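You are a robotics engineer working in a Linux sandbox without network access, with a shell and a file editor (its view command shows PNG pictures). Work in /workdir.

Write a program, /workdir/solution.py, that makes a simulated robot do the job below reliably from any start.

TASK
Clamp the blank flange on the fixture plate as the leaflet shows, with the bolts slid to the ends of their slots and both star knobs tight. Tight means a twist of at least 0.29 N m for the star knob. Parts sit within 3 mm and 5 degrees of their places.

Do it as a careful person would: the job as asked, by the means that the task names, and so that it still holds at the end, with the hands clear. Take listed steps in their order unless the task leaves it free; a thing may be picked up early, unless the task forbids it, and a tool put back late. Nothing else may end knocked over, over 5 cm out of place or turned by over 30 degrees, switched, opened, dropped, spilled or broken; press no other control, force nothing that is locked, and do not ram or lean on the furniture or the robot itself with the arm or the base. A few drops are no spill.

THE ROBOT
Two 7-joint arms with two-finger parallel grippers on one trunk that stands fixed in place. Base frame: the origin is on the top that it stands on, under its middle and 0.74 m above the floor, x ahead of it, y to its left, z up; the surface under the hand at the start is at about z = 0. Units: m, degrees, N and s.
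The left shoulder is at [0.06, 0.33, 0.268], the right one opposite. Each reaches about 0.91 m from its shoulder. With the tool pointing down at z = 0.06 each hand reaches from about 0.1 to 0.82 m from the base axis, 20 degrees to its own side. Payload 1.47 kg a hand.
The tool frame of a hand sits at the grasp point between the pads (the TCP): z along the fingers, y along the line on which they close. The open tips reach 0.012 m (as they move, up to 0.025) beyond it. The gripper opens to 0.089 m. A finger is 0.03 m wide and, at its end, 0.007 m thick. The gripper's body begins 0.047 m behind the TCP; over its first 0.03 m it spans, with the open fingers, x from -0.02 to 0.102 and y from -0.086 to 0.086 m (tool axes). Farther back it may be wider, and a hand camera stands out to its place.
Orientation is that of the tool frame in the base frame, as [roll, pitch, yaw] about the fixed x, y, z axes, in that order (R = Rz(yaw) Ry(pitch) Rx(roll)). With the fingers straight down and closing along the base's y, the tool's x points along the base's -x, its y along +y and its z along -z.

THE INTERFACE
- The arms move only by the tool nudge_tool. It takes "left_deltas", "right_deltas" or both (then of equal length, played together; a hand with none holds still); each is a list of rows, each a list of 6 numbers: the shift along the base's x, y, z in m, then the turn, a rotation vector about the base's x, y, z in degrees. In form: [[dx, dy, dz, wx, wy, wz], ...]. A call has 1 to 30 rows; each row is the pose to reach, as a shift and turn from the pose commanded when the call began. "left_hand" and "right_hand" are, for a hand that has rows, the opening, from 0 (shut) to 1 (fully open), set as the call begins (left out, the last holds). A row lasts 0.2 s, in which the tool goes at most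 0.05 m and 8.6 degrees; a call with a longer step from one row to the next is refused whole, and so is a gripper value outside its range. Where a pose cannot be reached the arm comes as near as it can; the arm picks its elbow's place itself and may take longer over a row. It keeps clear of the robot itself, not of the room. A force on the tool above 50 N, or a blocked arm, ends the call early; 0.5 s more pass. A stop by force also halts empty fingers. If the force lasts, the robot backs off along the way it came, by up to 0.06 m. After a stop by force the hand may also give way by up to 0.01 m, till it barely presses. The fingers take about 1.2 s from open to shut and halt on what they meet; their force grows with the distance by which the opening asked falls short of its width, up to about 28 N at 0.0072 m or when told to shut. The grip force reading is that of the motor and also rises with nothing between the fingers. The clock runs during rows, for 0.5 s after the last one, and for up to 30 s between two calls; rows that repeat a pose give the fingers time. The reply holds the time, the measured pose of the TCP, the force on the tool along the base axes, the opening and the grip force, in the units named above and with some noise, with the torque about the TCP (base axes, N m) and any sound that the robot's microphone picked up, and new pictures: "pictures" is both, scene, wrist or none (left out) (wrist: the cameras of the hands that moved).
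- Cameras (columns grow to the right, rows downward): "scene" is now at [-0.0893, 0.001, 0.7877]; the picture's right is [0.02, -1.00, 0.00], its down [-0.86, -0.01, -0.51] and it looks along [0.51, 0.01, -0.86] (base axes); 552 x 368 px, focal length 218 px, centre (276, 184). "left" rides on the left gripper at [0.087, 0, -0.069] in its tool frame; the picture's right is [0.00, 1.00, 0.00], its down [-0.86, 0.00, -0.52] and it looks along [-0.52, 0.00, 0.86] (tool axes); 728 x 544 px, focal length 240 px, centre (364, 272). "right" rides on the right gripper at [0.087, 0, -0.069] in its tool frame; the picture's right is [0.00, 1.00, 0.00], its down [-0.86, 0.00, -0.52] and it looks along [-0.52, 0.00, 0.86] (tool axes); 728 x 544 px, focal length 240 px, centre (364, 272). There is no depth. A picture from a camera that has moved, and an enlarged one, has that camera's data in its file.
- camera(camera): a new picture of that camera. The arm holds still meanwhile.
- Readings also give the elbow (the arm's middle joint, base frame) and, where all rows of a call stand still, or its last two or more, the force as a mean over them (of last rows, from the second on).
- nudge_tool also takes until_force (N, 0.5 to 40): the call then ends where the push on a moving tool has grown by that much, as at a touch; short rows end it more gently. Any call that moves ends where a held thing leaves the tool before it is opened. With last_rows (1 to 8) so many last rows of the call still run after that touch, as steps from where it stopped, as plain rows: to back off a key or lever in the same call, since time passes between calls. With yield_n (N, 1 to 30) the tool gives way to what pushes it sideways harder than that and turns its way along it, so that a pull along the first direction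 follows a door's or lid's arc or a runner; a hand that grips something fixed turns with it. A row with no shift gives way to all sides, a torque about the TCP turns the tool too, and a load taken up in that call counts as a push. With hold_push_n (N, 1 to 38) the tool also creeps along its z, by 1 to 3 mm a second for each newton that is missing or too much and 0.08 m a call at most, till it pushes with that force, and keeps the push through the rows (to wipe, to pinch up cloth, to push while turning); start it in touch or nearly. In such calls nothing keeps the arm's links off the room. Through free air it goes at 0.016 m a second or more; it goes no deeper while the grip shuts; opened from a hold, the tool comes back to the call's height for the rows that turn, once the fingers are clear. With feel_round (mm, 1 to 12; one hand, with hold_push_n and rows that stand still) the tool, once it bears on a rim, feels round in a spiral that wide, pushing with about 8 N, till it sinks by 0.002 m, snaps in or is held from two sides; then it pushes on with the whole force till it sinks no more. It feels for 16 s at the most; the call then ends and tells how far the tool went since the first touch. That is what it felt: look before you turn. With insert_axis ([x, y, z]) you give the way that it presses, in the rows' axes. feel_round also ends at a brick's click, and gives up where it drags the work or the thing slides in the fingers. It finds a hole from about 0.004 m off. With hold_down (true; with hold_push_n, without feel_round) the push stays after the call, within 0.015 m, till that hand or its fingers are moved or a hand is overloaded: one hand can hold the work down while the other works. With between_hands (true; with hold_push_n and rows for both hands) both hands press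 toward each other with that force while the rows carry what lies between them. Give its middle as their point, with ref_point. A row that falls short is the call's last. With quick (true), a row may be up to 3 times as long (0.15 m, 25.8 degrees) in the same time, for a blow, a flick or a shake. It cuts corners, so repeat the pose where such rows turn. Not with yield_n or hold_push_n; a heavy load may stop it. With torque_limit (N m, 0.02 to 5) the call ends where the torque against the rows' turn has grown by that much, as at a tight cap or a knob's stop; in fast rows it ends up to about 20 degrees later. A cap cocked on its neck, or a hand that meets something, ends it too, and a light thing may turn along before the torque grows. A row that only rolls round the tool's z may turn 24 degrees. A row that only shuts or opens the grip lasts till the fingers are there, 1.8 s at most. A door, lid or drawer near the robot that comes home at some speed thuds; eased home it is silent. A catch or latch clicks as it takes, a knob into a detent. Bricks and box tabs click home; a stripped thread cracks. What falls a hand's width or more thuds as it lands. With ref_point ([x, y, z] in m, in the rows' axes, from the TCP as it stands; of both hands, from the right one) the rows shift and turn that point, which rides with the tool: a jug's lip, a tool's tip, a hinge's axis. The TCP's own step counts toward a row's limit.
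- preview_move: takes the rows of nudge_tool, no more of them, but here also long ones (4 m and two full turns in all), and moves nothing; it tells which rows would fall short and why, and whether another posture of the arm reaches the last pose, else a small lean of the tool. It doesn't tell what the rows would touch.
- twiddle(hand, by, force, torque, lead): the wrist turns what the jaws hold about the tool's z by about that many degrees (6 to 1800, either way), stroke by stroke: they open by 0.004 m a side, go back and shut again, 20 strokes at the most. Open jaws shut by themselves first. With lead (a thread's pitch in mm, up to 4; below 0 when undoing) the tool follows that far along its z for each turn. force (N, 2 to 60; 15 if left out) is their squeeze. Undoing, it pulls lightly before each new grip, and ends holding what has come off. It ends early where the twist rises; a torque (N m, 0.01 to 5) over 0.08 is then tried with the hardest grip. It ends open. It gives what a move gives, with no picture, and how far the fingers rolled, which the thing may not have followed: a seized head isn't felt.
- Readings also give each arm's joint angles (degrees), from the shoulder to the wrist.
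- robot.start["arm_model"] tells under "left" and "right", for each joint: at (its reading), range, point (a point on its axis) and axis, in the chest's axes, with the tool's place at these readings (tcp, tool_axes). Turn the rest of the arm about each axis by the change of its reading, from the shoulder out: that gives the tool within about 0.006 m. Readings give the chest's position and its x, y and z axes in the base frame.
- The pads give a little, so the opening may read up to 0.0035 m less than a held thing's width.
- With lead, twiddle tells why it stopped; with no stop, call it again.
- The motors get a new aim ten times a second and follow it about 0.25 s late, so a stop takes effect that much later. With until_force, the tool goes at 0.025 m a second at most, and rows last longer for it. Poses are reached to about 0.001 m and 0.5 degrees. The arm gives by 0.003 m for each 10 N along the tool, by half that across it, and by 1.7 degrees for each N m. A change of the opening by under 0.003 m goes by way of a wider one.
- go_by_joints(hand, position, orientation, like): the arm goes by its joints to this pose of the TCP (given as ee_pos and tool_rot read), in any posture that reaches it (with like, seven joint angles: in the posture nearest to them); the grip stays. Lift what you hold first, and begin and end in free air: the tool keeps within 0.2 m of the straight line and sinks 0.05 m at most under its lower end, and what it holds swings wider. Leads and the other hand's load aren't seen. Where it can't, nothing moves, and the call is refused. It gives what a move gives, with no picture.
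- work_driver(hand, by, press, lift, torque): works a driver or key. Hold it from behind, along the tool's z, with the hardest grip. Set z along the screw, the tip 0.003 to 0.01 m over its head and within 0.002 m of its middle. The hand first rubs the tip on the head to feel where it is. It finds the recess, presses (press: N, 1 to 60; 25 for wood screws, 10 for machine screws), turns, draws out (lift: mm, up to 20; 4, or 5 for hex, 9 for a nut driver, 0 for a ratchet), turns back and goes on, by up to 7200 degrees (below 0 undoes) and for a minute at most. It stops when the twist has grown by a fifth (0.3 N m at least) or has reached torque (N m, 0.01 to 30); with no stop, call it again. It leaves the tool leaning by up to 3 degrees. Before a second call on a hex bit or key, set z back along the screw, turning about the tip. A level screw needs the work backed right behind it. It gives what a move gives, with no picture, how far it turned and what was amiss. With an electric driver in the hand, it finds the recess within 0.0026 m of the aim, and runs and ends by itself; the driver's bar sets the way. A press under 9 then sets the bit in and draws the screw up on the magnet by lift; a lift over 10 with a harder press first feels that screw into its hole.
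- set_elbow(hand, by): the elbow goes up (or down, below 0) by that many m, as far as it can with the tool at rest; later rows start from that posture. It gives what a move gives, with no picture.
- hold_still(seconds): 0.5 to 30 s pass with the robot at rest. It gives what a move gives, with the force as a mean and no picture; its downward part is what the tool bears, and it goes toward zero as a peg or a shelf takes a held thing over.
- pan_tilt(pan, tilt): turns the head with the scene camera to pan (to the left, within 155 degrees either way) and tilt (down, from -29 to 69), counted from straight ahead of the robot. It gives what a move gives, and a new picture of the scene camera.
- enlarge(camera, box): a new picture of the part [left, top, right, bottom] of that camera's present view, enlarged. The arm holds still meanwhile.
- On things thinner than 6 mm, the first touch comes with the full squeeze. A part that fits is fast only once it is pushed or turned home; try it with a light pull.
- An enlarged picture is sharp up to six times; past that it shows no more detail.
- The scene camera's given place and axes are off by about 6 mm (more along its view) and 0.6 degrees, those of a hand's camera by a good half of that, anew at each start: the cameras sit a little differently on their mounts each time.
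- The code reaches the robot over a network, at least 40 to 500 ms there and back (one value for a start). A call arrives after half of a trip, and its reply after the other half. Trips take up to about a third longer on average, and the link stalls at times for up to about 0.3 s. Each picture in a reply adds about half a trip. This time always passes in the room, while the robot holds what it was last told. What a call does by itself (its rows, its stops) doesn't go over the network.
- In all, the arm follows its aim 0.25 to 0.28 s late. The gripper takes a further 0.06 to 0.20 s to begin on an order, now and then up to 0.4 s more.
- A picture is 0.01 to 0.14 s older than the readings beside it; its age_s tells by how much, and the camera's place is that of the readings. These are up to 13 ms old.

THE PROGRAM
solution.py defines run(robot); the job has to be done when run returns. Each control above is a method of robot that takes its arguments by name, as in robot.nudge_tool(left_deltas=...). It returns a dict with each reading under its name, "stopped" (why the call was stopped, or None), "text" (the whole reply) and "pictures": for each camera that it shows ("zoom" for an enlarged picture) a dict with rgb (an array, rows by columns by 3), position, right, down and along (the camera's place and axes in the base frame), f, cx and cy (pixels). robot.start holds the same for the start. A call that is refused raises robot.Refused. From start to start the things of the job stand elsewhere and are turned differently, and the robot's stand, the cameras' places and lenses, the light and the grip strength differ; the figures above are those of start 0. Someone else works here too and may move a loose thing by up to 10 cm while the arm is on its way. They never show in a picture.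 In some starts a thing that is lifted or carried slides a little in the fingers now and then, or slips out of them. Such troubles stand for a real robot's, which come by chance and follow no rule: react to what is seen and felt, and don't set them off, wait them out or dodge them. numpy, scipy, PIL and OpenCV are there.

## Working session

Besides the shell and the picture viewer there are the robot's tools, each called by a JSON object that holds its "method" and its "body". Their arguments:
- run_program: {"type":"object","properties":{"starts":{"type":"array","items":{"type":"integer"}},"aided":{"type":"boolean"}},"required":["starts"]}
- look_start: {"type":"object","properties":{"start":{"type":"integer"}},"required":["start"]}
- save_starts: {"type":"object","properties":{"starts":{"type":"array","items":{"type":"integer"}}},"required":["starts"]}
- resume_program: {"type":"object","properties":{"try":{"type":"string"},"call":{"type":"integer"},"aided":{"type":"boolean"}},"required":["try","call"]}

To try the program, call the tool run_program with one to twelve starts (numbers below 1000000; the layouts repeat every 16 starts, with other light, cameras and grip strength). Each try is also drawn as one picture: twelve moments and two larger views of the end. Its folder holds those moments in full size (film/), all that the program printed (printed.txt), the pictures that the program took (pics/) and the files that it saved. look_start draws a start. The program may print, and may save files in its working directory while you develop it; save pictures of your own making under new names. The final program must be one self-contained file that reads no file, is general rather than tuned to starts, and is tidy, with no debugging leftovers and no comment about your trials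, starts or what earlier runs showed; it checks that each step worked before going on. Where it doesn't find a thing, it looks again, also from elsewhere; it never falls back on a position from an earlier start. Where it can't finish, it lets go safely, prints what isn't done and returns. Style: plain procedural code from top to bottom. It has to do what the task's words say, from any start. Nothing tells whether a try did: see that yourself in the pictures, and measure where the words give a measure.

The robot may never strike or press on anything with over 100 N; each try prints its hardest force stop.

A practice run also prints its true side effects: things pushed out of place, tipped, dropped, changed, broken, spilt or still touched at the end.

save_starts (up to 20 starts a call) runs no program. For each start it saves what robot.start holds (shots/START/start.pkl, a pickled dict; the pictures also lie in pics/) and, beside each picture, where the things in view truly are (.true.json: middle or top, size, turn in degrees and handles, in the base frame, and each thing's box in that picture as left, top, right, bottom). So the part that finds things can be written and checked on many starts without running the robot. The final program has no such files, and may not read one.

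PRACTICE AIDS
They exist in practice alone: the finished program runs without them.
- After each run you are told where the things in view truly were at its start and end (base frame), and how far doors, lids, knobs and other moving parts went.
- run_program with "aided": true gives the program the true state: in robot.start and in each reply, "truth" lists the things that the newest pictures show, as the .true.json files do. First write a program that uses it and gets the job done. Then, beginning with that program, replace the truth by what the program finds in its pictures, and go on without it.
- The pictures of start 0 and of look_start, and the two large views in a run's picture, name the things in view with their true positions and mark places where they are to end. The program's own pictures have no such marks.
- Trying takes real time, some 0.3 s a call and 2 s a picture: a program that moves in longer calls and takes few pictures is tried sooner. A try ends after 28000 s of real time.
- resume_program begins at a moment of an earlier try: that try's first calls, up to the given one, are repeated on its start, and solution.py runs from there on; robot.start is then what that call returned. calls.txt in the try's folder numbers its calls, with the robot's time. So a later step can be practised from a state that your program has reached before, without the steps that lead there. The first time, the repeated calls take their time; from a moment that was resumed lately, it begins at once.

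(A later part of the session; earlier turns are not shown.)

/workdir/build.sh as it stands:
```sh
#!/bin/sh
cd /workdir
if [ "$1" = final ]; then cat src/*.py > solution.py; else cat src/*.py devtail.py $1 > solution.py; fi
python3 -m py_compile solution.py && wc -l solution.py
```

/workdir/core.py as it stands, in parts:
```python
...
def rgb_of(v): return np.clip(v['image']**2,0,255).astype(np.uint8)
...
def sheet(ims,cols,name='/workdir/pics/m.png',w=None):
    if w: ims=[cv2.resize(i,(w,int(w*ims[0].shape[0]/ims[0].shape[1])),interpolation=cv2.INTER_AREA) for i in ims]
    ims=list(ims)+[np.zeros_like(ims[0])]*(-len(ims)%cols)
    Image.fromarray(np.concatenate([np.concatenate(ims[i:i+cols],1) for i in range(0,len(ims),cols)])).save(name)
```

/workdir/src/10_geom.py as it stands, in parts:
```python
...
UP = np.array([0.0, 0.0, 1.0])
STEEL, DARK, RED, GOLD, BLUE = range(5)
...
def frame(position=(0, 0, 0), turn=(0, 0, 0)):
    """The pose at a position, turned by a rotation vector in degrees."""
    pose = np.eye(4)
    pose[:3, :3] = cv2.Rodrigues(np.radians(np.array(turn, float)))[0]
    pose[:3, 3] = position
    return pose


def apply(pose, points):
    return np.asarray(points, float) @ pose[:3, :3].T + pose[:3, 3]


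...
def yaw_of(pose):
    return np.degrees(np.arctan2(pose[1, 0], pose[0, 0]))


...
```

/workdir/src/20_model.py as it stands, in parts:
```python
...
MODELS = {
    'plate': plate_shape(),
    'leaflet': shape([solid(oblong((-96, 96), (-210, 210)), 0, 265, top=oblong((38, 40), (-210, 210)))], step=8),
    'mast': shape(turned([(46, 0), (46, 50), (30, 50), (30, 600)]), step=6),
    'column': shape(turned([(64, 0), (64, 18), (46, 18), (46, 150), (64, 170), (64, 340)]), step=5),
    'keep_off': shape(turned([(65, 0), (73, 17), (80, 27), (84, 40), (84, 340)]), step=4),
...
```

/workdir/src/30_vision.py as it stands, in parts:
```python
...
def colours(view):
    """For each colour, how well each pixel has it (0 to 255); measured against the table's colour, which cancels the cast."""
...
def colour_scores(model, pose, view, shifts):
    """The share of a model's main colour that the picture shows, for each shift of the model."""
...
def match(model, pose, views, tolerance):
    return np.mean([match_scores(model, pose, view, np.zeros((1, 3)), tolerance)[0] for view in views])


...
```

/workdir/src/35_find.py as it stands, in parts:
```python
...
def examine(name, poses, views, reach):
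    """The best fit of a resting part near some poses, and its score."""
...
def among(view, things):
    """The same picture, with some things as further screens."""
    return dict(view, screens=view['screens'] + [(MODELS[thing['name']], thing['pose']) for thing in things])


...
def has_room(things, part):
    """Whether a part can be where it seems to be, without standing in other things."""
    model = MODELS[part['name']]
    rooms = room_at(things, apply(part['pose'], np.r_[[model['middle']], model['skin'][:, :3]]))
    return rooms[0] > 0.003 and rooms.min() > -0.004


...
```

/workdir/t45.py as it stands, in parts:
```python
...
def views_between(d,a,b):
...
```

```bash
cd /workdir && cat slides.py; for n in 025 026 027; do python3 slides.py $n; done 2>&1 | cut -c1-200 | tail -70
```

```text
import pickle, numpy as np, sys, glob, os
from scipy.spatial.transform import Rotation as R
for d in sorted(sum((glob.glob(f'runs/{p}_*') for p in sys.argv[1:]),[])):
    if not os.path.exists(d+'/log.pkl'): continue
    L=pickle.load(open(d+'/log.pkl','rb'))
    print('###',d); lifts=0
    cur=None
    for i,(n,kw,r) in enumerate(L):
        if 'time' not in r or not r.get('truth'): continue
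        for h in ('left','right'):
            if h+'_ee_pos' not in r: continue
            p=np.array(r[h+'_ee_pos']); Rm=R.from_euler('xyz',r[h+'_tool_rot'],degrees=True).as_matrix()
            if kw.get(h+'_hand')==0 and r[h+'_gripper_width']>0.005:
                t=min(r['truth'],key=lambda t:np.linalg.norm(np.array(t['centre'])-p))
                cur=dict(h=h,name=t['name'],off=Rm.T@(np.array(t['centre'])-p),t0=r['time'],i0=i,p=p,pl=p,c=np.array(t['centre']),tl=r['time'],w=r[h+'_gripper_width'])
                lifts+= t['centre'][2]<0.045
            elif cur and cur['h']==h:
                if kw.get(h+'_hand'): cur=None; continue
                T=[t for t in r['truth'] if t['name']==cur['name']]
                if not T: continue
                t=min(T,key=lambda t:np.linalg.norm(np.array(t['centre'])-p-Rm@cur['off']))
                off=Rm.T@(np.array(t['centre'])-p)
                dd=(off-cur['off'])*1000
                if np.linalg.norm(dd)>2.0 and np.linalg.norm(dd)<60 or r[h+'_gripper_width']<0.003:
                    print(f"  {i} {n[:5]} {cur['name']:14s} +{i-cur['i0']} t {cur['tl']-cur['t0']:.1f}-{r['time']-cur['t0']:.1f} rise {cur['pl'][2]-cur['p'][2]:.3f}-{p[2]-cur['p'][2]:.3f} far {np.linalg.norm((cur['pl']-cur['p'])[:2]):.2f}-{np.linalg.norm((p-cur['p'])[:2]):.2f} tool {dd.round(1)} world {(Rm@dd).round(1)} w {cur['w']}->{r[h+'_gripper_width']}", 'F' if 'until_force' in kw or 'hold_push_n' in kw else '')
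                    cur['off']=off
                    if r[h+'_gripper_width']<0.003: cur=None; continue
                cur['pl'],cur['tl']=p,r['time']
    print('  lifts',lifts)
  181 go_by blank flange   +4 t 4.5-7.3 rise 0.125-0.125 far 0.00-0.37 tool [-0.8  0.6  4.1] world [-1.   0.2 -4.1] w 0.0481->0.0473 
  229 go_by clamp strap    +4 t 5.5-7.5 rise 0.220-0.220 far 0.00-0.32 tool [-0.1 -0.6  4.9] world [-0.6 -0.1 -4.9] w 0.0283->0.0283 
  250 nudge thick washer   +1 t 0.0-1.4 rise 0.000-0.023 far 0.00-0.00 tool [-0.7  2.1 22.4] world [  0.4  -2.2 -22.4] w 0.028->0.0212 
  251 go_by thick washer   +2 t 1.4-2.4 rise 0.023-0.025 far 0.00-0.00 tool [-1.  -1.9  2.3] world [-1.8  1.1 -2.3] w 0.028->0.0 
  lifts 15
### runs/025_start1022
  lifts 13
### runs/025_start1023
  228 go_by clamp strap    +4 t 6.1-9.6 rise 0.125-0.098 far 0.00-0.51 tool [-0.1  0.4  2.8] world [ 0.4 -0.  -2.8] w 0.0279->0.0279 
  250 go_by clamp strap    +3 t 1.6-6.2 rise 0.022-0.126 far 0.01-0.03 tool [ 41.7  -0.2 121.1] world [   4.1   23.2 -125.9] w 0.0281->0.0 
  313 go_by thick washer   +4 t 4.8-7.5 rise 0.095-0.095 far 0.03-0.26 tool [ 35.5 160.4  10.7] world [160.4  25.1 -27.3] w 0.0278->0.0 
  432 go_by star knob      +4 t 5.6-8.0 rise 0.126-0.098 far 0.00-0.15 tool [ 1.  -0.3 -1.8] world [0.7 0.7 1.8] w 0.0451->0.0451 
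  lifts 14
### runs/026_start1008
  521 nudge star knob      +14 t 10.3-11.1 rise -0.002--0.002 far 0.00-0.00 tool [ 1.3 -0.7 -2. ] world [1.2 0.9 2. ] w 0.0444->0.0499 
  527 nudge star knob      +20 t 15.1-15.9 rise -0.001--0.001 far 0.00-0.00 tool [-2.   0.4  1.2] world [-2.   0.4 -1.2] w 0.0444->0.0449 
  529 nudge star knob      +22 t 16.7-17.6 rise -0.001--0.002 far 0.00-0.00 tool [ 1.9  0.  -0.8] world [ 1.6 -1.   0.8] w 0.0444->0.0468 
  531 nudge star knob      +24 t 18.4-19.1 rise -0.002--0.002 far 0.00-0.00 tool [-2.4  0.  -0.2] world [-1.8  1.6  0.2] w 0.0444->0.049 
  533 nudge star knob      +26 t 20.7-21.5 rise -0.002--0.002 far 0.00-0.00 tool [2.5 0.2 0.1] world [ 1.4 -2.1 -0.1] w 0.0444->0.0495 
  lifts 14
### runs/026_start1010
  248 go_by clamp strap    +4 t 5.4-8.9 rise 0.220-0.220 far 0.04-0.47 tool [ 0.1 -0.4  3.4] world [ 0.4 -0.1 -3.4] w 0.0279->0.0279 
  lifts 13
### runs/026_start1014
  lifts 12
### runs/026_start1016
  244 nudge clamp strap    +6 t 7.0-9.5 rise 0.097-0.094 far 0.33-0.33 tool [0.8 0.3 2.3] world [ 0.3 -0.5 -2.4] w 0.0283->0.0283 
  lifts 12
### runs/026_start1017
  489 nudge star knob      +14 t 11.8-12.7 rise -0.001--0.001 far 0.00-0.00 tool [ 1.8 -0.  -0.9] world [ 1.5 -1.1  0.9] w 0.0448->0.0467 
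  lifts 13
### runs/026_start1018
  96 nudge slot bolt      +12 t 13.8-18.6 rise 0.037-0.015 far 0.17-0.17 tool [ 1.3 -0.1  3.2] world [ 0.   0.5 -3.4] w 0.0115->0.0115 F
  lifts 12
### runs/026_start1019
  lifts 13
### runs/026_start1020
  203 go_by clamp strap    +3 t 1.2-6.0 rise 0.024-0.301 far 0.00-0.00 tool [ 13.7 -23.4 301.4] world [  29.1   -6.1 -301.2] w 0.028->0.0 
  lifts 13
### runs/027_start1025
  lifts 13
### runs/027_start1027
  lifts 14
### runs/027_start1028
  lifts 12
### runs/027_start1030
  118 go_by heel post      +4 t 4.5-6.3 rise 0.095-0.095 far 0.01-0.14 tool [ 0.3 -0.7  3.1] world [ 0.7  0.2 -3.1] w 0.024->0.0235 
  159 go_by heel post      +3 t 1.8-3.9 rise 0.024-0.095 far 0.00-0.02 tool [1.1 0.1 2.5] world [ 0.1 -0.2 -2.7] w 0.0233->0.0233 
  210 nudge blank flange   +7 t 7.5-9.5 rise 0.075-0.069 far 0.33-0.33 tool [ 0.8 -0.   5.5] world [ 0.7 -0.4 -5.5] w 0.0481->0.0476 
  lifts 12
### runs/027_start1031
  61 go_by slot bolt      +3 t 1.8-4.1 rise 0.026-0.096 far 0.00-0.00 tool [-0.1  0.2  3.8] world [ 0.1 -0.2 -3.8] w 0.0117->0.0117 
  135 go_by heel post      +4 t 4.7-5.9 rise 0.125-0.124 far 0.01-0.03 tool [-58.5  16.3 144.9] world [ -20.   -82.4 -132.2] w 0.0239->0.0 
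  284 go_by clamp strap    +3 t 1.8-4.6 rise 0.024-0.126 far 0.00-0.00 tool [ 0.5 -0.6  2.6] world [ 0.4 -0.7 -2.6] w 0.0281->0.0281 
  lifts 15
### runs/027_start1032
  88 nudge slot bolt      +1 t 0.0-2.4 rise 0.000-0.024 far 0.00-0.00 tool [-0.2 -0.5 24. ] world [  0.3   0.5 -24. ] w 0.0116->0.0113 
  285 go_by thick washer   +4 t 5.2-8.1 rise 0.095-0.098 far 0.00-0.24 tool [ 0.  -0.2  3.7] world [-0.2  0.  -3.7] w 0.0279->0.0279 
  428 nudge star knob      +1 t 0.0-3.3 rise 0.000--0.001 far 0.00-0.00 tool [ 3.2  0.6 -0.3] world [-3.3  0.1  0.3] w 0.0481->0.0445 
  477 nudge star knob      +10 t 13.2-14.3 rise -0.001--0.001 far 0.00-0.00 tool [-1.7  0.  -1. ] world [1.5 0.8 1. ] w 0.0463->0.0451 
  lifts 13
### runs/027_start1034
  lifts 12
### runs/027_start1037
  146 nudge heel post      +7 t 9.8-10.7 rise 0.039-0.038 far 0.09-0.09 tool [ 0.3 -0.6  2.3] world [-0.5  0.4 -2.3] w 0.0236->0.0236 
  191 nudge heel post      +1 t 0.0-1.7 rise 0.000-0.025 far 0.00-0.00 tool [-2.3 -1.9 19.6] world [ -2.3   1.8 -19.6] w 0.0235->0.0235 
  193 go_by heel post      +3 t 1.7-3.6 rise 0.025-0.026 far 0.00-0.00 tool [-37.5 -12.3  13.9] world [-37.5  11.9 -14.1] w 0.0235->0.0 
  338 go_by heel post      +3 t 1.9-5.9 rise 0.025-0.220 far 0.00-0.00 tool [  6.3 128.2 226.4] world [  68.8 -106.9 -227.1] w 0.0238->0.0001 
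  426 go_by blank flange   +3 t 1.5-5.4 rise 0.025-0.126 far 0.00-0.00 tool [  3.5   1.3 125.5] world [   2.8    0.4 -125.5] w 0.0481->0.0 
  lifts 20
```

```bash
cd /workdir && cat > unused.py <<'EOF'
import ast,re,glob
s=''.join(open(f).read() for f in sorted(glob.glob('src/*.py')));t=ast.parse(s)
loads={}
for n in ast.walk(t):
    if isinstance(n,ast.Name) and isinstance(n.ctx,ast.Load): loads[n.id]=loads.get(n.id,0)+1
for n in t.body:
    names=[n.name] if isinstance(n,(ast.FunctionDef,ast.ClassDef)) else [x.id for x in ast.walk(n) if isinstance(x,ast.Name) and isinstance(x.ctx,ast.Store)] if isinstance(n,ast.Assign) else [a.asname or a.name for a in n.names] if isinstance(n,(ast.Import,ast.ImportFrom)) else []
    for k in names:
        if k not in loads and k!='run': print('unused',k)
for f in ast.walk(t):
    if isinstance(f,ast.FunctionDef):
        used={x.id for x in ast.walk(f) if isinstance(x,ast.Name) and isinstance(x.ctx,ast.Load)}
        for a in f.args.args:
            if a.arg not in used: print('unused arg',f.name,a.arg)
        for x in ast.walk(f):
            if isinstance(x,ast.Name) and isinstance(x.ctx,ast.Store) and x.id not in used and x.id!='_': print('unused var',f.name,x.id)
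print('longest',max(map(len,s.split('\n'))),'triple blanks',len(re.findall(r'\n\n\n\n',s)))
EOF
python3 unused.py; ./build.sh
```

```text
unused _
unused _
longest 148 triple blanks 1
1815 solution.py
```

{"method": "run_program", "body": {"starts": [2048,2050,2053,2057,2059,2060,2062,2063], "aided": true}}

```text
start 2048: the program ran to its end; ended at 852 s after 492 calls; force stops 0; side effects: none; picture: runs/028_start2048/film.png
truly, at the start (base frame, m): centring plug middle [0.177, 0.086, 0.023], turned 138.0 degrees; blank flange middle [0.459, 0.442, 0.016], turned 14.0 degrees; heel post middle [0.369, 0.296, 0.02], turned -12.0 degrees; slot bolt middle [0.362, -0.402, 0.039], turned -164.0 degrees; clamp strap middle [0.513, -0.228, 0.007], turned 117.0 degrees; thick washer middle [0.429, -0.09, 0.004], turned -49.0 degrees; heel post middle [0.194, 0.296, 0.02], turned -94.0 degrees; slot bolt middle [0.377, -0.215, 0.039], turned 136.0 degrees; clamp strap middle [0.363, -0.321, 0.007], turned -175.0 degrees; thick washer middle [0.509, -0.327, 0.004], turned 34.0 degrees; star knob middle [0.17, -0.248, 0.015], turned 35.0 degrees; star knob middle [0.198, -0.332, 0.015], turned -132.0 degrees; leaflet middle [0.607, 0.069, 0.133], turned -95.0 degrees; pin holder middle [0.265, 0.37, 0.011], turned -90.0 degrees
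truly, at the end (base frame, m): centring plug middle [0.34, 0.07, 0.043], turned 169.0 degrees; blank flange middle [0.34, 0.07, 0.06], turned -44.0 degrees; heel post middle [0.34, 0.198, 0.042], turned -71.0 degrees; clamp strap middle [0.34, 0.165, 0.061], turned 90.0 degrees; heel post middle [0.34, -0.058, 0.042], turned -124.0 degrees; slot bolt middle [0.339, 0.157, 0.052], turned 177.0 degrees; clamp strap middle [0.339, -0.026, 0.061], turned -89.0 degrees; thick washer middle [0.339, 0.157, 0.072], turned 122.0 degrees; star knob middle [0.339, -0.017, 0.091], turned -46.0 degrees; star knob middle [0.339, 0.157, 0.091], turned 94.0 degrees
The flange is clamped and both knobs are tight.
cpu 195 MB 372

start 2050: the program ran to its end; ended at 901 s after 503 calls; force stops 0; side effects: none; picture: runs/028_start2050/film.png
truly, at the start (base frame, m): centring plug middle [0.34, 0.403, 0.023], turned 103.0 degrees; blank flange middle [0.395, 0.532, 0.016], turned -1.0 degrees; heel post middle [0.145, 0.175, 0.02], turned -36.0 degrees; slot bolt middle [0.427, -0.168, 0.039], turned -138.0 degrees; clamp strap middle [0.258, -0.202, 0.007], turned 120.0 degrees; thick washer middle [0.352, -0.245, 0.004], turned -88.0 degrees; heel post middle [0.427, 0.306, 0.02], turned 123.0 degrees; slot bolt middle [0.148, -0.194, 0.039], turned -84.0 degrees; clamp strap middle [0.568, -0.148, 0.007], turned -172.0 degrees; thick washer middle [0.478, -0.164, 0.004], turned 28.0 degrees; star knob middle [0.388, -0.056, 0.015], turned 151.0 degrees; star knob middle [0.195, -0.329, 0.015], turned 96.0 degrees; pin holder middle [0.265, 0.47, 0.011], turned -90.0 degrees; leaflet middle [0.594, 0.191, 0.133], turned -92.0 degrees
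truly, at the end (base frame, m): centring plug middle [0.34, 0.17, 0.043], turned 73.0 degrees; blank flange middle [0.34, 0.17, 0.06], turned -63.0 degrees; heel post middle [0.34, 0.042, 0.042], turned 117.0 degrees; slot bolt middle [0.34, 0.257, 0.052], turned -3.0 degrees; clamp strap middle [0.34, 0.074, 0.061], turned -90.0 degrees; heel post middle [0.34, 0.298, 0.042], turned 37.0 degrees; clamp strap middle [0.34, 0.266, 0.061], turned 90.0 degrees; thick washer middle [0.34, 0.257, 0.072], turned 86.0 degrees; star knob middle [0.34, 0.257, 0.091], turned 71.0 degrees; star knob middle [0.339, 0.083, 0.091], turned 65.0 degrees; pin holder middle [0.265, 0.47, 0.011], turned -90.0 degrees
The flange is clamped and both knobs are tight.
cpu 229 MB 368

start 2053: the program ran to its end; ended at 694 s after 320 calls; force stops 0; side effects: none; picture: runs/028_start2053/film.png
truly, at the start (base frame, m): centring plug middle [0.097, 0.226, 0.023], turned 45.0 degrees; blank flange middle [0.443, 0.401, 0.016], turned -21.0 degrees; heel post middle [0.328, 0.468, 0.02], turned -60.0 degrees; slot bolt middle [0.413, -0.142, 0.039], turned -79.0 degrees; clamp strap middle [0.273, -0.182, 0.007], turned -19.0 degrees; thick washer middle [0.081, -0.099, 0.004], turned 59.0 degrees; heel post middle [0.44, 0.122, 0.02], turned 3.0 degrees; slot bolt middle [0.189, 0.1, 0.039], turned -41.0 degrees; clamp strap middle [0.293, -0.421, 0.007], turned -122.0 degrees; thick washer middle [0.282, -0.325, 0.004], turned -81.0 degrees; star knob middle [0.495, -0.239, 0.015], turned 2.0 degrees; star knob middle [0.395, -0.301, 0.015], turned 90.0 degrees; leaflet middle [0.605, 0.078, 0.133], turned -91.0 degrees; pin holder middle [0.265, 0.37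, 0.011], turned -90.0 degrees
truly, at the end (base frame, m): centring plug middle [0.34, 0.07, 0.043], turned 103.0 degrees; blank flange middle [0.34, 0.07, 0.06], turned -81.0 degrees; heel post middle [0.34, 0.198, 0.042], turned -152.0 degrees; slot bolt middle [0.34, 0.157, 0.051], turned -1.0 degrees; clamp strap middle [0.349, 0.031, 0.061], turned 30.0 degrees; thick washer middle [0.081, -0.099, 0.004], turned 59.0 degrees; heel post middle [0.34, -0.058, 0.042], turned 123.0 degrees; slot bolt middle [0.34, -0.017, 0.051], turned -90.0 degrees; clamp strap middle [0.293, -0.421, 0.007], turned -122.0 degrees; thick washer middle [0.282, -0.325, 0.004], turned -81.0 degrees; star knob middle [0.495, -0.239, 0.015], turned 2.0 degrees; star knob middle [0.395, -0.301, 0.015], turned 90.0 degrees
the strap is not where it was; trying again
Stopped: a strap is not to be found.
Not done: strap on the left, strap on the right, washer on the left, washer on the right, knob on the left, knob on the right
cpu 1527 MB 371

start 2057: the program ran to its end; ended at 922 s after 500 calls; force stops 0; side effects: none; picture: runs/028_start2057/film.png
truly, at the start (base frame, m): centring plug middle [0.419, 0.308, 0.023], turned -3.0 degrees; blank flange middle [0.514, 0.445, 0.016], turned 58.0 degrees; heel post middle [0.362, 0.311, 0.02], turned 148.0 degrees; slot bolt middle [0.177, 0.091, 0.039], turned -64.0 degrees; clamp strap middle [0.11, -0.207, 0.007], turned 13.0 degrees; thick washer middle [0.176, -0.317, 0.004], turned -67.0 degrees; heel post middle [0.202, 0.02, 0.02], turned 36.0 degrees; slot bolt middle [0.327, -0.409, 0.039], turned 84.0 degrees; clamp strap middle [0.34, -0.178, 0.007], turned 106.0 degrees; thick washer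 middle [0.243, -0.104, 0.004], turned 91.0 degrees; star knob middle [0.399, -0.291, 0.015], turned 115.0 degrees; star knob middle [0.592, -0.225, 0.015], turned 12.0 degrees; leaflet middle [0.618, 0.113, 0.133], turned -89.0 degrees; pin holder middle [0.265, 0.37, 0.011], turned -90.0 degrees
truly, at the end (base frame, m): centring plug middle [0.34, 0.07, 0.043], turned -29.0 degrees; blank flange middle [0.34, 0.07, 0.06], turned 1.0 degrees; heel post middle [0.34, -0.058, 0.042], turned 127.0 degrees; slot bolt middle [0.339, -0.017, 0.052], turned -94.0 degrees; clamp strap middle [0.34, -0.026, 0.061], turned -90.0 degrees; heel post middle [0.34, 0.198, 0.042], turned 36.0 degrees; slot bolt middle [0.339, 0.157, 0.052], turned 177.0 degrees; clamp strap middle [0.34, 0.165, 0.061], turned 89.0 degrees; thick washer middle [0.34, 0.157, 0.072], turned 120.0 degrees; star knob middle [0.339, -0.017, 0.091], turned 75.0 degrees; star knob middle [0.339, 0.157, 0.091], turned 4.0 degrees
the post is not where it was; trying again
The flange is clamped and both knobs are tight.
cpu 164 MB 372

start 2059: the program ran to its end; ended at 955 s after 507 calls; force stops 1, the hardest at 51 N; side effects: none; picture: runs/028_start2059/film.png
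truly, at the start (base frame, m): centring plug middle [0.167, 0.214, 0.023], turned 99.0 degrees; blank flange middle [0.393, 0.309, 0.016], turned 74.0 degrees; heel post middle [0.339, 0.171, 0.02], turned 52.0 degrees; slot bolt middle [0.167, 0.003, 0.039], turned -111.0 degrees; clamp strap middle [0.18, -0.495, 0.007], turned 83.0 degrees; thick washer middle [0.502, -0.471, 0.004], turned -56.0 degrees; heel post middle [0.212, 0.158, 0.02], turned -66.0 degrees; slot bolt middle [0.399, -0.265, 0.039], turned -8.0 degrees; clamp strap middle [0.265, -0.489, 0.007], turned -58.0 degrees; thick washer middle [0.443, -0.181, 0.004], turned -47.0 degrees; star knob middle [0.277, -0.225, 0.015], turned 134.0 degrees; star knob middle [0.196, -0.367, 0.015], turned 61.0 degrees; pin holder middle [0.265, 0.27, 0.011], turned -90.0 degrees; leaflet middle [0.591, -0.075, 0.133], turned -86.0 degrees
truly, at the end (base frame, m): centring plug middle [0.34, -0.03, 0.043], turned 102.0 degrees; blank flange middle [0.34, -0.03, 0.06], turned 14.0 degrees; heel post middle [0.34, 0.098, 0.042], turned 52.0 degrees; slot bolt middle [0.339, 0.057, 0.052], turned -93.0 degrees; clamp strap middle [0.34, -0.126, 0.061], turned -90.0 degrees; thick washer middle [0.34, 0.057, 0.072], turned 63.0 degrees; heel post middle [0.34, -0.158, 0.042], turned -56.0 degrees; clamp strap middle [0.339, 0.066, 0.061], turned 90.0 degrees; star knob middle [0.339, 0.057, 0.091], turned 62.0 degrees; star knob middle [0.34, -0.117, 0.091], turned 23.0 degrees
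the strap is not quite in its place; trying again
The flange is clamped and both knobs are tight.
cpu 175 MB 373

start 2060: the program ran to its end; ended at 882 s after 487 calls; force stops 0; side effects: none; picture: runs/028_start2060/film.png
truly, at the start (base frame, m): centring plug middle [0.126, 0.22, 0.023], turned 159.0 degrees; blank flange middle [0.486, 0.336, 0.016], turned 162.0 degrees; heel post middle [0.221, 0.14, 0.02], turned -107.0 degrees; slot bolt middle [0.222, 0.013, 0.039], turned 49.0 degrees; clamp strap middle [0.22, -0.22, 0.007], turned 61.0 degrees; thick washer middle [0.409, -0.406, 0.004], turned -115.0 degrees; heel post middle [0.339, 0.336, 0.02], turned -83.0 degrees; slot bolt middle [0.121, -0.048, 0.039], turned -18.0 degrees; clamp strap middle [0.361, -0.527, 0.007], turned -67.0 degrees; thick washer middle [0.248, -0.474, 0.004], turned 33.0 degrees; star knob middle [0.206, -0.066, 0.015], turned 165.0 degrees; star knob middle [0.285, -0.314, 0.015], turned 164.0 degrees; leaflet middle [0.563, -0.132, 0.133], turned -106.0 degrees; pin holder middle [0.265, 0.27, 0.011], turned -90.0 degrees
truly, at the end (base frame, m): centring plug middle [0.34, -0.03, 0.043], turned -139.0 degrees; blank flange middle [0.34, -0.03, 0.06], turned 105.0 degrees; heel post middle [0.34, -0.158, 0.042], turned -108.0 degrees; slot bolt middle [0.339, -0.117, 0.052], turned 86.0 degrees; clamp strap middle [0.34, -0.126, 0.061], turned -90.0 degrees; thick washer middle [0.34, 0.057, 0.072], turned -54.0 degrees; heel post middle [0.34, 0.098, 0.042], turned -143.0 degrees; slot bolt middle [0.339, 0.057, 0.052], turned -3.0 degrees; clamp strap middle [0.34, 0.065, 0.061], turned 89.0 degrees; star knob middle [0.339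, 0.057, 0.091], turned 126.0 degrees; star knob middle [0.339, -0.117, 0.091], turned 145.0 degrees
the strap is not where it was; trying again
The flange is clamped and both knobs are tight.
cpu 160 MB 369

start 2062: the program ran to its end; ended at 943 s after 560 calls; force stops 0; side effects: none; picture: runs/028_start2062/film.png
truly, at the start (base frame, m): centring plug middle [0.174, 0.095, 0.023], turned -125.0 degrees; blank flange middle [0.508, 0.38, 0.016], turned -95.0 degrees; heel post middle [0.406, 0.475, 0.02], turned 162.0 degrees; slot bolt middle [0.41, -0.262, 0.039], turned -175.0 degrees; clamp strap middle [0.381, -0.175, 0.007], turned 43.0 degrees; thick washer middle [0.212, -0.061, 0.004], turned 172.0 degrees; heel post middle [0.495, 0.271, 0.02], turned 20.0 degrees; slot bolt middle [0.154, -0.315, 0.039], turned -70.0 degrees; clamp strap middle [0.126, -0.002, 0.007], turned 70.0 degrees; thick washer middle [0.231, -0.309, 0.004], turned -161.0 degrees; star knob middle [0.197, -0.137, 0.015], turned -109.0 degrees; star knob middle [0.507, -0.289, 0.015], turned 50.0 degrees; leaflet middle [0.6, 0.008, 0.133], turned -90.0 degrees; pin holder middle [0.265, 0.37, 0.011], turned -90.0 degrees
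truly, at the end (base frame, m): centring plug middle [0.34, 0.07, 0.043], turned -98.0 degrees; blank flange middle [0.34, 0.07, 0.06], turned -126.0 degrees; heel post middle [0.34, 0.198, 0.042], turned 101.0 degrees; clamp strap middle [0.339, -0.026, 0.061], turned -88.0 degrees; thick washer middle [0.34, 0.157, 0.072], turned 171.0 degrees; heel post middle [0.34, -0.058, 0.042], turned -33.0 degrees; clamp strap middle [0.34, 0.166, 0.061], turned 90.0 degrees; star knob middle [0.339, -0.017, 0.091], turned 136.0 degrees; star knob middle [0.339, 0.157, 0.091], turned 78.0 degrees
the bolt does not go into its place; trying again
the bolt has shifted; trying again
The flange is clamped and both knobs are tight.
cpu 212 MB 368

start 2063: the program ran to its end; ended at 940 s after 514 calls; force stops 0; side effects: none; picture: runs/028_start2063/film.png
truly, at the start (base frame, m): centring plug middle [0.255, 0.441, 0.023], turned 64.0 degrees; blank flange middle [0.484, 0.31, 0.016], turned 166.0 degrees; heel post middle [0.323, 0.21, 0.02], turned 5.0 degrees; slot bolt middle [0.158, -0.117, 0.039], turned 54.0 degrees; thick washer middle [0.131, -0.224, 0.004], turned -163.0 degrees; heel post middle [0.119, 0.17, 0.02], turned 114.0 degrees; slot bolt middle [0.222, -0.283, 0.039], turned 174.0 degrees; clamp strap middle [0.294, -0.444, 0.007], turned 24.0 degrees; thick washer middle [0.225, -0.232, 0.004], turned 8.0 degrees; star knob middle [0.405, -0.251, 0.015], turned 67.0 degrees; star knob middle [0.337, -0.352, 0.015], turned 43.0 degrees; pin holder middle [0.265, 0.27, 0.011], turned -90.0 degrees; leaflet middle [0.57, -0.098, 0.133], turned -95.0 degrees
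truly, at the end (base frame, m): centring plug middle [0.34, -0.03, 0.043], turned -25.0 degrees; blank flange middle [0.34, -0.03, 0.06], turned 106.0 degrees; heel post middle [0.34, 0.098, 0.042], turned -24.0 degrees; clamp strap middle [0.34, -0.126, 0.061], turned -89.0 degrees; heel post middle [0.34, -0.158, 0.042], turned -96.0 degrees; clamp strap middle [0.34, 0.066, 0.061], turned 89.0 degrees; thick washer middle [0.34, 0.057, 0.072], turned 36.0 degrees; star knob middle [0.34, -0.117, 0.091], turned -52.0 degrees; star knob middle [0.339, 0.057, 0.091], turned 72.0 degrees
the bolt is not where it was; trying again
The flange is clamped and both knobs are tight.
cpu 199 MB 366
```

```bash
cd /workdir && awk '/===== strap 1/,0' runs/028_start2053/debug.txt | cut -c1-200 | head -70
```

```text
[195] ===== strap 1 t 384.4
[195] plan_step right cost 1.9 relay None open 0.042 at [ 0.273  -0.1823  0.    ] pitch 0 yaw 90
[203] confirm True 1.29 moved [-0.3  0.8  0. ] err [-0.3  0.5  0. ] yaw 0.2 tilt 0.0/0
[207] feel_down z 0.0242 F [ 0.1 -0.2  0. ] True
[208] take width 0.0278 z 0.0251 F [-2.3 -0.3  5.4]
[210] measure_hold change [ 0.1 -0.1  1. ] [-0.   0.1 -0.1] err [ 0.5 -0.  -1.2] yaw 0.2 tilt 0.3/0
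[212]    stop go_by_joints {'hand': 'right'} stopped (right hand): the held thing left the tool; the commanded pose is now the measured one []
[212] check_hold raises Trouble the strap is not where it was
[212] lower raises Trouble the strap is not where it was
[212] try_step raises Trouble the strap is not where it was
[223] detect nothing
[223] detect nothing
[223] find_again last [0.3407 0.166  0.0973]
[250] detect nothing
[250] detect nothing
[257] measure_on_plate strap score 0.31 [0.3098 0.1613 0.026 ] err [-38.6 123.3 -35. ] yaw -25.0 tilt 90.0/0
[257] measure_on_plate strap score 0.04 [0.3404 0.1652 0.054 ] err [ -8.6 134.2   0. ] yaw 60.0 tilt 0.0/0
[257] measure_on_plate strap score 0.04 [0.3404 0.1652 0.054 ] err [ -8.6 134.2   0. ] yaw 60.0 tilt 0.0/0
[257] measure_on_plate strap score 0.34 [0.3577 0.1441 0.104 ] err [  8.8 120.1  43. ] yaw 149.5 tilt 90.0/0
[257] measure_on_plate strap score 0.34 [0.3577 0.1443 0.104 ] err [  8.8 120.3  43. ] yaw 149.7 tilt 90.0/0
[257] measure_on_plate strap score 0.34 [0.3446 0.1446 0.068 ] err [ -4.5 106.6   7. ] yaw 149.4 tilt 90.0/0
[257] measure_on_plate strap score 0.28 [0.3432 0.1451 0.068 ] err [ -5.7 107.1   7. ] yaw 150.2 tilt 90.0/0
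[257] measure_on_plate strap score 0.34 [0.3455 0.1443 0.068 ] err [ -3.5 106.3   7. ] yaw 150.1 tilt 90.0/0
[257] measure_on_plate strap score 0.31 [0.3365 0.145  0.048 ] err [-12.5 107.  -13. ] yaw 150.1 tilt 90.0/0
[257] measure_on_plate strap score 0.33 [0.3485 0.1443 0.068 ] err [ -0.5 106.3   7. ] yaw 150.1 tilt 90.0/0
[267] measure_on_plate strap score 0.18 [0.3455 0.1443 0.068 ] err [ -3.5 106.3   7. ] yaw 150.1 tilt 90.0/0
[274] measure_on_plate strap score 0.15 [0.3577 0.1443 0.104 ] err [  8.8 120.3  43. ] yaw 149.7 tilt 90.0/0
[274] search_plate missing 1
[293] detect nothing
[293] detect nothing
[300] measure_on_plate strap score 0.31 [0.3095 0.1614 0.026 ] err [-38.9 123.4 -35. ] yaw -24.8 tilt 90.0/0
[300] measure_on_plate strap score 0.31 [0.3083 0.1613 0.026 ] err [-40.  123.4 -35. ] yaw -24.8 tilt 90.0/0
[300] measure_on_plate strap score 0.04 [0.3404 0.1652 0.054 ] err [ -8.6 134.2   0. ] yaw 60.0 tilt 0.0/0
[300] measure_on_plate strap score 0.04 [0.3404 0.1652 0.054 ] err [ -8.6 134.2   0. ] yaw 60.0 tilt 0.0/0
[300] measure_on_plate strap score 0.35 [0.3578 0.1584 0.104 ] err [  8.8 120.4  43. ] yaw 149.8 tilt 90.0/0
[300] measure_on_plate strap score 0.35 [0.3589 0.1584 0.104 ] err [  9.9 120.4  43. ] yaw 149.8 tilt 90.0/0
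[300] measure_on_plate strap score 0.29 [0.3446 0.1451 0.068 ] err [ -4.3 107.1   7. ] yaw 150.2 tilt 90.0/0
[300] measure_on_plate strap score 0.29 [0.3446 0.1451 0.068 ] err [ -4.3 107.1   7. ] yaw 150.2 tilt 90.0/0
[300] measure_on_plate strap score 0.34 [0.3448 0.1447 0.068 ] err [ -4.3 106.7   7. ] yaw 149.4 tilt 90.0/0
[300] measure_on_plate strap score 0.32 [0.3513 0.1451 0.048 ] err [  2.4 107.1 -13. ] yaw 150.2 tilt 90.0/0
[310] measure_on_plate strap score 0.15 [0.3589 0.1584 0.104 ] err [  9.9 120.4  43. ] yaw 149.8 tilt 90.0/0
[317] measure_on_plate strap score 0.15 [0.3578 0.1584 0.104 ] err [  8.8 120.4  43. ] yaw 149.8 tilt 90.0/0
[317] search_plate missing 1
[317] try_step raises Stuck a strap is not to be found
[317] fit_part raises Stuck a strap is not to be found
```

```bash
cd /workdir && awk '/===== strap 1/,/===== washer 1/' runs/028_start2059/debug.txt | cut -c1-260 | head -60; echo; awk '/===== bolt 1/,/===== post 1/' runs/028_start2062/debug.txt | cut -c1-200 | head -90
```

```text
[192] ===== strap 1 t 375.3
[192] plan_step right cost 1.7 relay None open 0.042 at [ 0.2655 -0.4886  0.    ] pitch 0 yaw 90
[199] confirm True 1.30 moved [-0.6 -0.2  0. ] err [-0.1  0.2  0. ] yaw 0.4 tilt 0.0/0
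[203] feel_down z 0.0243 F [ 0.2 -0.3 -0.3] True
[204] take width 0.028 z 0.0251 F [-3.1  0.4  8. ]
[206] measure_hold change [-0.1 -0.   0.6] [ 0.   0.2 -0.1] err [-0.1  0.5 -0.3] yaw -0.0 tilt 0.2/0
[210] measure_hold change [-0.1  0.   0.1] [ 0. -0.  0.] err [-0.6  0.4 -0.3] yaw 0.1 tilt 0.1/0
[213] push_to left [ 0.6  0.3 -4.2] F [ 0.  -0.1 -2.5] stop
[213] lower True off [-0.7  0.4  0.2]
[216] measure_on_plate strap score 0.65 [0.3391 0.0659 0.054 ] err [ 0.1 -0.1 -0. ] yaw 0.1 tilt 0.0/0
[216] measure_on_plate bolt score 0.65 [0.3398 0.0568 0.012 ] err [-0.2 -0.2 -0. ] yaw -0.5 tilt 0.0/0
[216] check_seat [-0.9  0.4 -0. ]
[216] ===== strap -1 t 420.7
[216] plan_step right cost 4.7 relay None open 0.042 at [ 0.1808 -0.495   0.    ] pitch 10 yaw 90
[222] confirm True 1.20 moved [-0.6 -0.4 -0. ] err [ 0.2 -0.3  0. ] yaw 0.3 tilt 0.0/0
[226] feel_down z 0.0261 F [ 0.6 -0.2  0.3] True
[227] take width 0.0278 z 0.0271 F [ 2.2 -1.4  2.3]
[229] measure_hold change [-0.4 -0.   1.1] [-0.   0.  -0.1] err [ 0.2  0.3 -0.2] yaw -0.2 tilt 0.1/0
[233] measure_hold change [0.3 0.  4.1] [0.  0.4 0.1] err [ 0.2 -0.7 -0.8] yaw -0.2 tilt 0.3/1
[235] measure_hold change [0.1 0.  0. ] [-0.   0.2 -0. ] err [-0.1  0.2 -0.1] yaw -0.2 tilt 0.4/1
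[238] push_to left [ 0.   1.1 -8.6] F [-1.   0.  -2.4] stop
[239]    stop nudge_tool {'hold_push_n': 7, 'feel_round': 4, 'insert_axis': [0, 0, -1]} None []
[239] lower True off [-2.8  0.3 -0.2]
[242] measure_on_plate strap score 0.70 [ 0.3369 -0.1252  0.054 ] err [-0.1 -0.2 -0. ] yaw 0.0 tilt 0.0/0
[248] measure_on_plate strap score 0.69 [ 0.337  -0.1251  0.054 ] err [-0.  -0.1  0. ] yaw -0.0 tilt 0.0/0
[248] measure_on_plate bolt score 0.60 [ 0.3366 -0.1166  0.012 ] err [-0.4  0.4  0. ] yaw -2.4 tilt 0.0/0
[248] check_seat raises Trouble the strap is not quite in its place
[248] try_step raises Trouble the strap is not quite in its place
[248] plan_step right cost 0.9 relay None open 0.042 at [ 0.337  -0.1251  0.054 ] pitch 0 yaw 90
[252] measure_on_plate strap score 0.70 [ 0.3367 -0.1251  0.054 ] err [-0.3 -0.1  0. ] yaw -0.0 tilt 0.0/0
[252] confirm True 1.07 moved [-0.2  0.  -0. ] err [-0.3 -0.1  0. ] yaw -0.0 tilt 0.0/0
[256] feel_down z 0.0753 F [ 0.6 -0.1 -1. ] False
[257] take width 0.028 z 0.0753 F [ 1.9 -0.4  0. ]
[258]    stop nudge_tool {} stopped in row 5 (right hand): the force on the tool passed its limit at 51 N (the readings are from after the stop); the commanded pose is now the measured one []
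[259] measure_hold change [ 0.8 -0.   0.5] [ 0.   6.2 -0. ] err [ 0.4 -2.6 -3.1] yaw 0.1 tilt 7.4/10
[262] measure_hold change [ 0.1 -0.   0. ] [-0.   0.2 -0. ] err [ 0.1 -2.6 -3.1] yaw 0.2 tilt 0.4/3
[265] push_to left [  0.3   0.5 -36.8] F [ 0.2  0.  -1.3] stop
[266]    stop nudge_tool {'hold_push_n': 7, 'feel_round': 4, 'insert_axis': [0, 0, -1]} stopped in row 3 (right hand): it sank and bears again, or is held from two sides; the commanded pose is now the measured one []
[267]    stop nudge_tool {'hold_push_n': 7, 'feel_round': 4, 'insert_axis': [0, 0, -1]} stopped in row 3 (right hand): it sank and bears again, or is held from two sides; the commanded pose is now the measured one []
[267] lower True off [-1.6 -3.4 -2.5]
[270] measure_on_plate strap score 0.73 [ 0.3383 -0.1261  0.054 ] err [-0.7 -0.1 -0. ] yaw 0.2 tilt 0.0/0
[270] measure_on_plate bolt score 0.62 [ 0.3376 -0.1179  0.012 ] err [ 0.6 -0.9  0. ] yaw -0.4 tilt 0.0/1
[270] check_seat [-1.8 -0.6 -0. ]
[270] ===== washer 1 t 536.1

[51] ===== bolt 1 t 87.1
[51] plan_step right cost 0.5 relay None open 0.026 at [ 0.4092 -0.2631  0.    ] pitch 0 yaw 75
[55] confirm True 1.28 moved [ 0.4  1.5 -0. ] err [-0.4  0.4  0. ] yaw 0.1 tilt 0.0/0
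[59] take width 0.0115 z 0.075 F [ 0.  -0.5  0.3]
[61] measure_hold change [-0.3  0.1 -0.5] [-0.  -0.3  0.2] err [-0.4  0.5  0.5] yaw 0.3 tilt 0.2/1
[65] measure_hold change [ 0.4 -0.   3.1] [-0.   0.4  0.3] err [-0.4  0.1  0.1] yaw 0.6 tilt 0.3/1
[67] measure_hold change [ 0.1 -0.   0. ] [-0.   0.1  0.1] err [-0.7 -0.4  0.3] yaw 0.9 tilt 0.3/1
[70] push_to left [ 0.2 -0.7 -3.1] F [-0.8 -0.2  0.6] stop
[70] lower True off [-0.5  0.6  0.4]
[71] push_to left [ 0.1 -0.1 -0.2] F [ 0.  -0.5 -0.2] 
[72] nudge row [26.  -0.1 -0.1] at [297.6 156.7  89.9] F [-0.7 -0.6 -0.7] free True
[73] nudge row [26.  -0.1 -0.2] at [324.2 157.   89.9] F [-0.3  1.1  1. ] free True
[74] nudge row [20.8  0.2  0.3] at [341.4 157.4  90.2] F [-4.6 -1.7  2.2] free True
[77] measure_on_plate bolt score 0.56 [0.3397 0.1563 0.012 ] err [-0.3 -0.7 -0. ] yaw 1.2 tilt 0.0/0
[77] check_seat [-0.3 -0.6 -0. ]
[77] ===== bolt -1 t 157.8
[77] plan_step right cost 8.8 relay None open 0.089 at [ 0.1533 -0.3149  0.    ] pitch 30 yaw 75
[81] confirm True 1.24 moved [ 0.7 -0.1 -0. ] err [-0.1 -0.1 -0. ] yaw -0.6 tilt 0.0/0
[85] take width 0.0115 z 0.076 F [ 7.9 -1.4  0.7]
[87] measure_hold change [-3.4 -0.1  1. ] [ 0.1 -3.2  0.1] err [ 4.8 -0.3  3.1] yaw -1.0 tilt 3.1/1
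[91] measure_hold change [-0.3 -0.1  0.2] [ 0.1 -0.2  0.1] err [1.2 4.1 3. ] yaw -1.2 tilt 0.3/2
[94] push_to left [ -0.5  -0.2 -27.9] F [0.3 0.5 0.1] stop
[97] push_to left [ -0.1  -0.7 -27.9] F [ 0.2 -1.1 -0.1] stop
[100] push_to left [ -0.1  -1.1 -27.8] F [0.3 0.5 0.3] stop
[103] push_to left [ -0.7  -0.7 -27.8] F [0.4 0.2 0.8] stop
[106] push_to left [ -0.1  -0.5 -28. ] F [0.1 0.7 0.1] stop
[109] push_to left [  0.2  -0.8 -28. ] F [-0.5  1.5  1. ] stop
[112] measure_hold change [0.2 0.  0.6] [ 0.  -0.2  0.1] err [1.8 6.6 1.6] yaw 0.8 tilt 0.0/6
[115] push_to left [ -0.1  -0.3 -28. ] F [ 0.7  0.8 -0.3] stop
[118] push_to left [ -0.1  -0.4 -27.6] F [0.6 0.7 0.1] stop
[121] push_to left [ -1.   -0.5 -27. ] F [0.9 0.  0. ] stop
[124] push_to left [  0.   -0.3 -27.5] F [ 0.  -0.5  0.9] stop
[127] push_to left [ -0.   -0.9 -27.3] F [-0.1 -0.4 -0.3] stop
[130] push_to left [  0.3  -0.4 -27.9] F [0.3 0.4 0.4] stop
[133] measure_hold change [-2.8  0.1  1.4] [ 0.  -2.9  0.1] err [1.4 5.9 1.6] yaw 0.2 tilt 2.9/7
[135] measure_hold change [ 0.2  0.  -0. ] [0.  0.2 0.1] err [1.7 6.3 2.1] yaw 0.6 tilt 0.2/4
[138] push_to left [  0.5  -0.2 -26.7] F [-0.4 -0.3 -0.3] stop
[141] push_to left [ -0.2  -0.1 -27.5] F [ 0.4 -0.1  0.4] stop
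[144] push_to left [ -0.1  -0.1 -27.9] F [ 0.5 -0.5  0.7] stop
[147] push_to left [ -0.3  -0.1 -27.5] F [-0.5  0.3  0. ] stop
[150] push_to left [ -0.3  -0.8 -27.7] F [-0.7 -0.1 -0.3] stop
[153] push_to left [ -0.1  -0.4 -27.8] F [-1.2 -0.2  0.5] stop
[154] lower False off [-0.1 -1.  30.3]
[154] try_step raises Trouble the bolt does not go into its place
[158] measure_hold change [-0.1 -0.1  0.1] [ 0.  -0.1  0. ] err [ 6.4 -0.9  2.2] yaw 0.1 tilt 0.2/6
[159] push_to left [ 0.2 -0.2 -8.3] F [ 1.   0.4 -0.1] stop
[161] put_away done
[161] plan_step right cost 0.5 relay None open 0.026 at [ 0.3397 -0.4101  0.    ] pitch 0 yaw 75
[165] confirm True 1.34 moved [-10.4   2.4   0. ] err [-0.7  0.3  0. ] yaw 0.3 tilt 0.0/0
[165] take raises Trouble the bolt has shifted
[165] try_step raises Trouble the bolt has shifted
[165] plan_step right cost 0.5 relay None open 0.026 at [ 0.3293 -0.4077  0.    ] pitch 0 yaw 75
[169] confirm True 1.36 moved [ 0.1 -0.  -0. ] err [-0.6  0.3  0. ] yaw 0.3 tilt 0.0/0
[173] take width 0.0117 z 0.0749 F [-0.5 -0.5 -0.5]
[175] measure_hold change [-0.7 -0.2 -0.4] [-0.  -0.3 -0. ] err [-0.9  0.1  0.1] yaw 0.4 tilt 0.4/1
[179] measure_hold change [-0.2 -0.   0. ] [ 0.  -0.2 -0.1] err [ 0.  -0.5 -0. ] yaw -0.0 tilt 0.4/1
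[182] push_to left [ 0.  -0.2 -3.7] F [-1.2 -1.   0.5] stop
[182] lower True off [-0.5  0.4  0.2]
[183] push_to left [-0.1  0.3 -0.2] F [-0.1  0.   0.5] 
[184] nudge row [26.  -0.   0.1] at [297.5 -17.3  87. ] F [ 0.3 -0.1 -0.1] free True
[185] nudge row [26. -0. -0.] at [324.  -17.7  87.2] F [ 0.1  0.1 -1.6] free True
[186] nudge row [21.5  0.  -0.5] at [341.6 -17.1  87. ] F [-2.1  0.3  0.3] free False
[189] measure_on_plate bolt score 0.61 [ 0.3397 -0.0175  0.012 ] err [-0.3 -0.5 -0. ] yaw 0.3 tilt 0.0/0
[189] check_seat [-0.2 -0.4 -0. ]
[189] ===== post 1 t 316.5
```

View /workdir/runs/028_start2053/film.png

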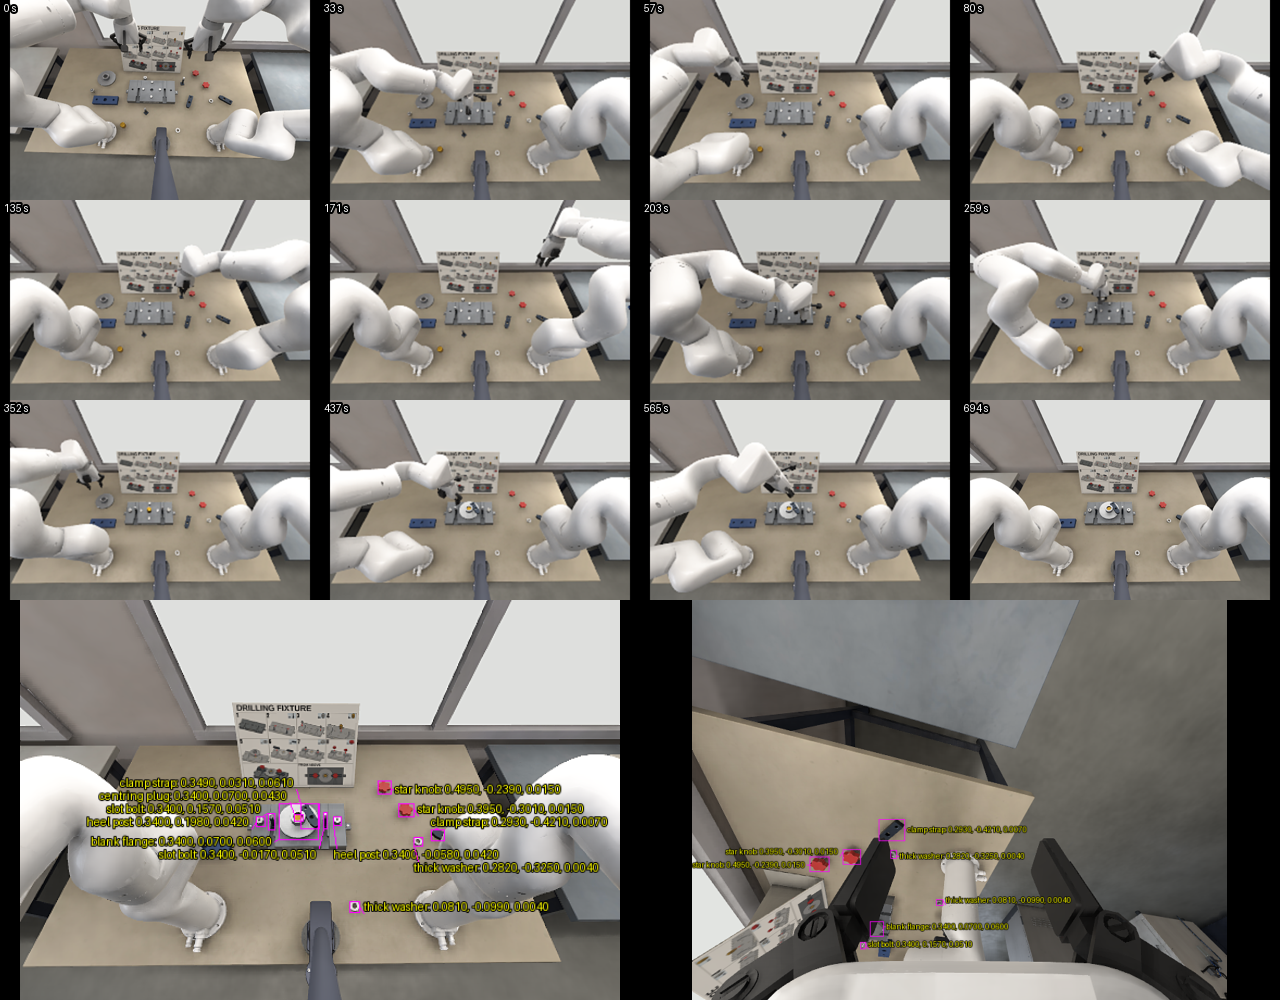

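```bash
cd /workdir && cat > t48.py <<'EOF'
from t45 import *
d='runs/028_start2053'
job,V=views_between(d,213,317)
print([(v['call'],int(v['f'])) for v in V])
S=[v for v in V if 251<=v['call']<=257]
ims=[rgb_of(v) for v in S]
for v in S:
    c=colours(v);ims.append(np.dstack([c[DARK],c[STEEL],c[STEEL]*0]))
sheet(ims,3,w=600)
known=[t for t in job['things'] if not(t['name']=='strap' and t['pose'][1,3]>-0.3)]
true=frame((0.349,0.031,0.061),(0,0,210))@frame(-MODELS['strap']['middle'])
views=[dict(among(v,known),table=None) for v in S]
for yaw in (0,180):
    p,s=examine('strap',[true@frame(MODELS['strap']['middle'],UP*yaw)@frame(-MODELS['strap']['middle'])],views,0.008);print(s,apply(p,MODELS['strap']['middle']),yaw_of(p),has_room(known,dict(name='strap',pose=p)),match(MODELS['strap'],p,views,0.0008))
    print([colour_scores(MODELS['strap'],p,among(v,known),np.zeros((1,3))) for v in S])
EOF
OMP_NUM_THREADS=1 python3 t48.py
```

```text
[(219, 352), (221, 352), (223, 352), (225, 240), (227, 240), (229, 240), (231, 240), (233, 240), (235, 240), (240, 240), (242, 240), (244, 240), (246, 240), (248, 240), (250, 240), (253, 309), (255, 309), (257, 310), (263, 726), (265, 724), (267, 723), (270, 610), (272, 609), (274, 606), (276, 240), (278, 240), (280, 240), (282, 240), (287, 240), (289, 240), (291, 240), (293, 240), (296, 309), (298, 309), (300, 309), (306, 609), (308, 607), (310, 608), (313, 609), (315, 609), (317, 605)]
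0.8419911261254093 [0.3488 0.031  0.061 ] -149.8001104863461 True 0.6029620924103131
[array([1.]), array([0.9991]), array([0.9934])]
0.49165043635485334 [0.3488 0.031  0.061 ] 30.30549856492494 True 0.2968881067019182
[array([0.9747]), array([0.9203]), array([0.9182])]
```

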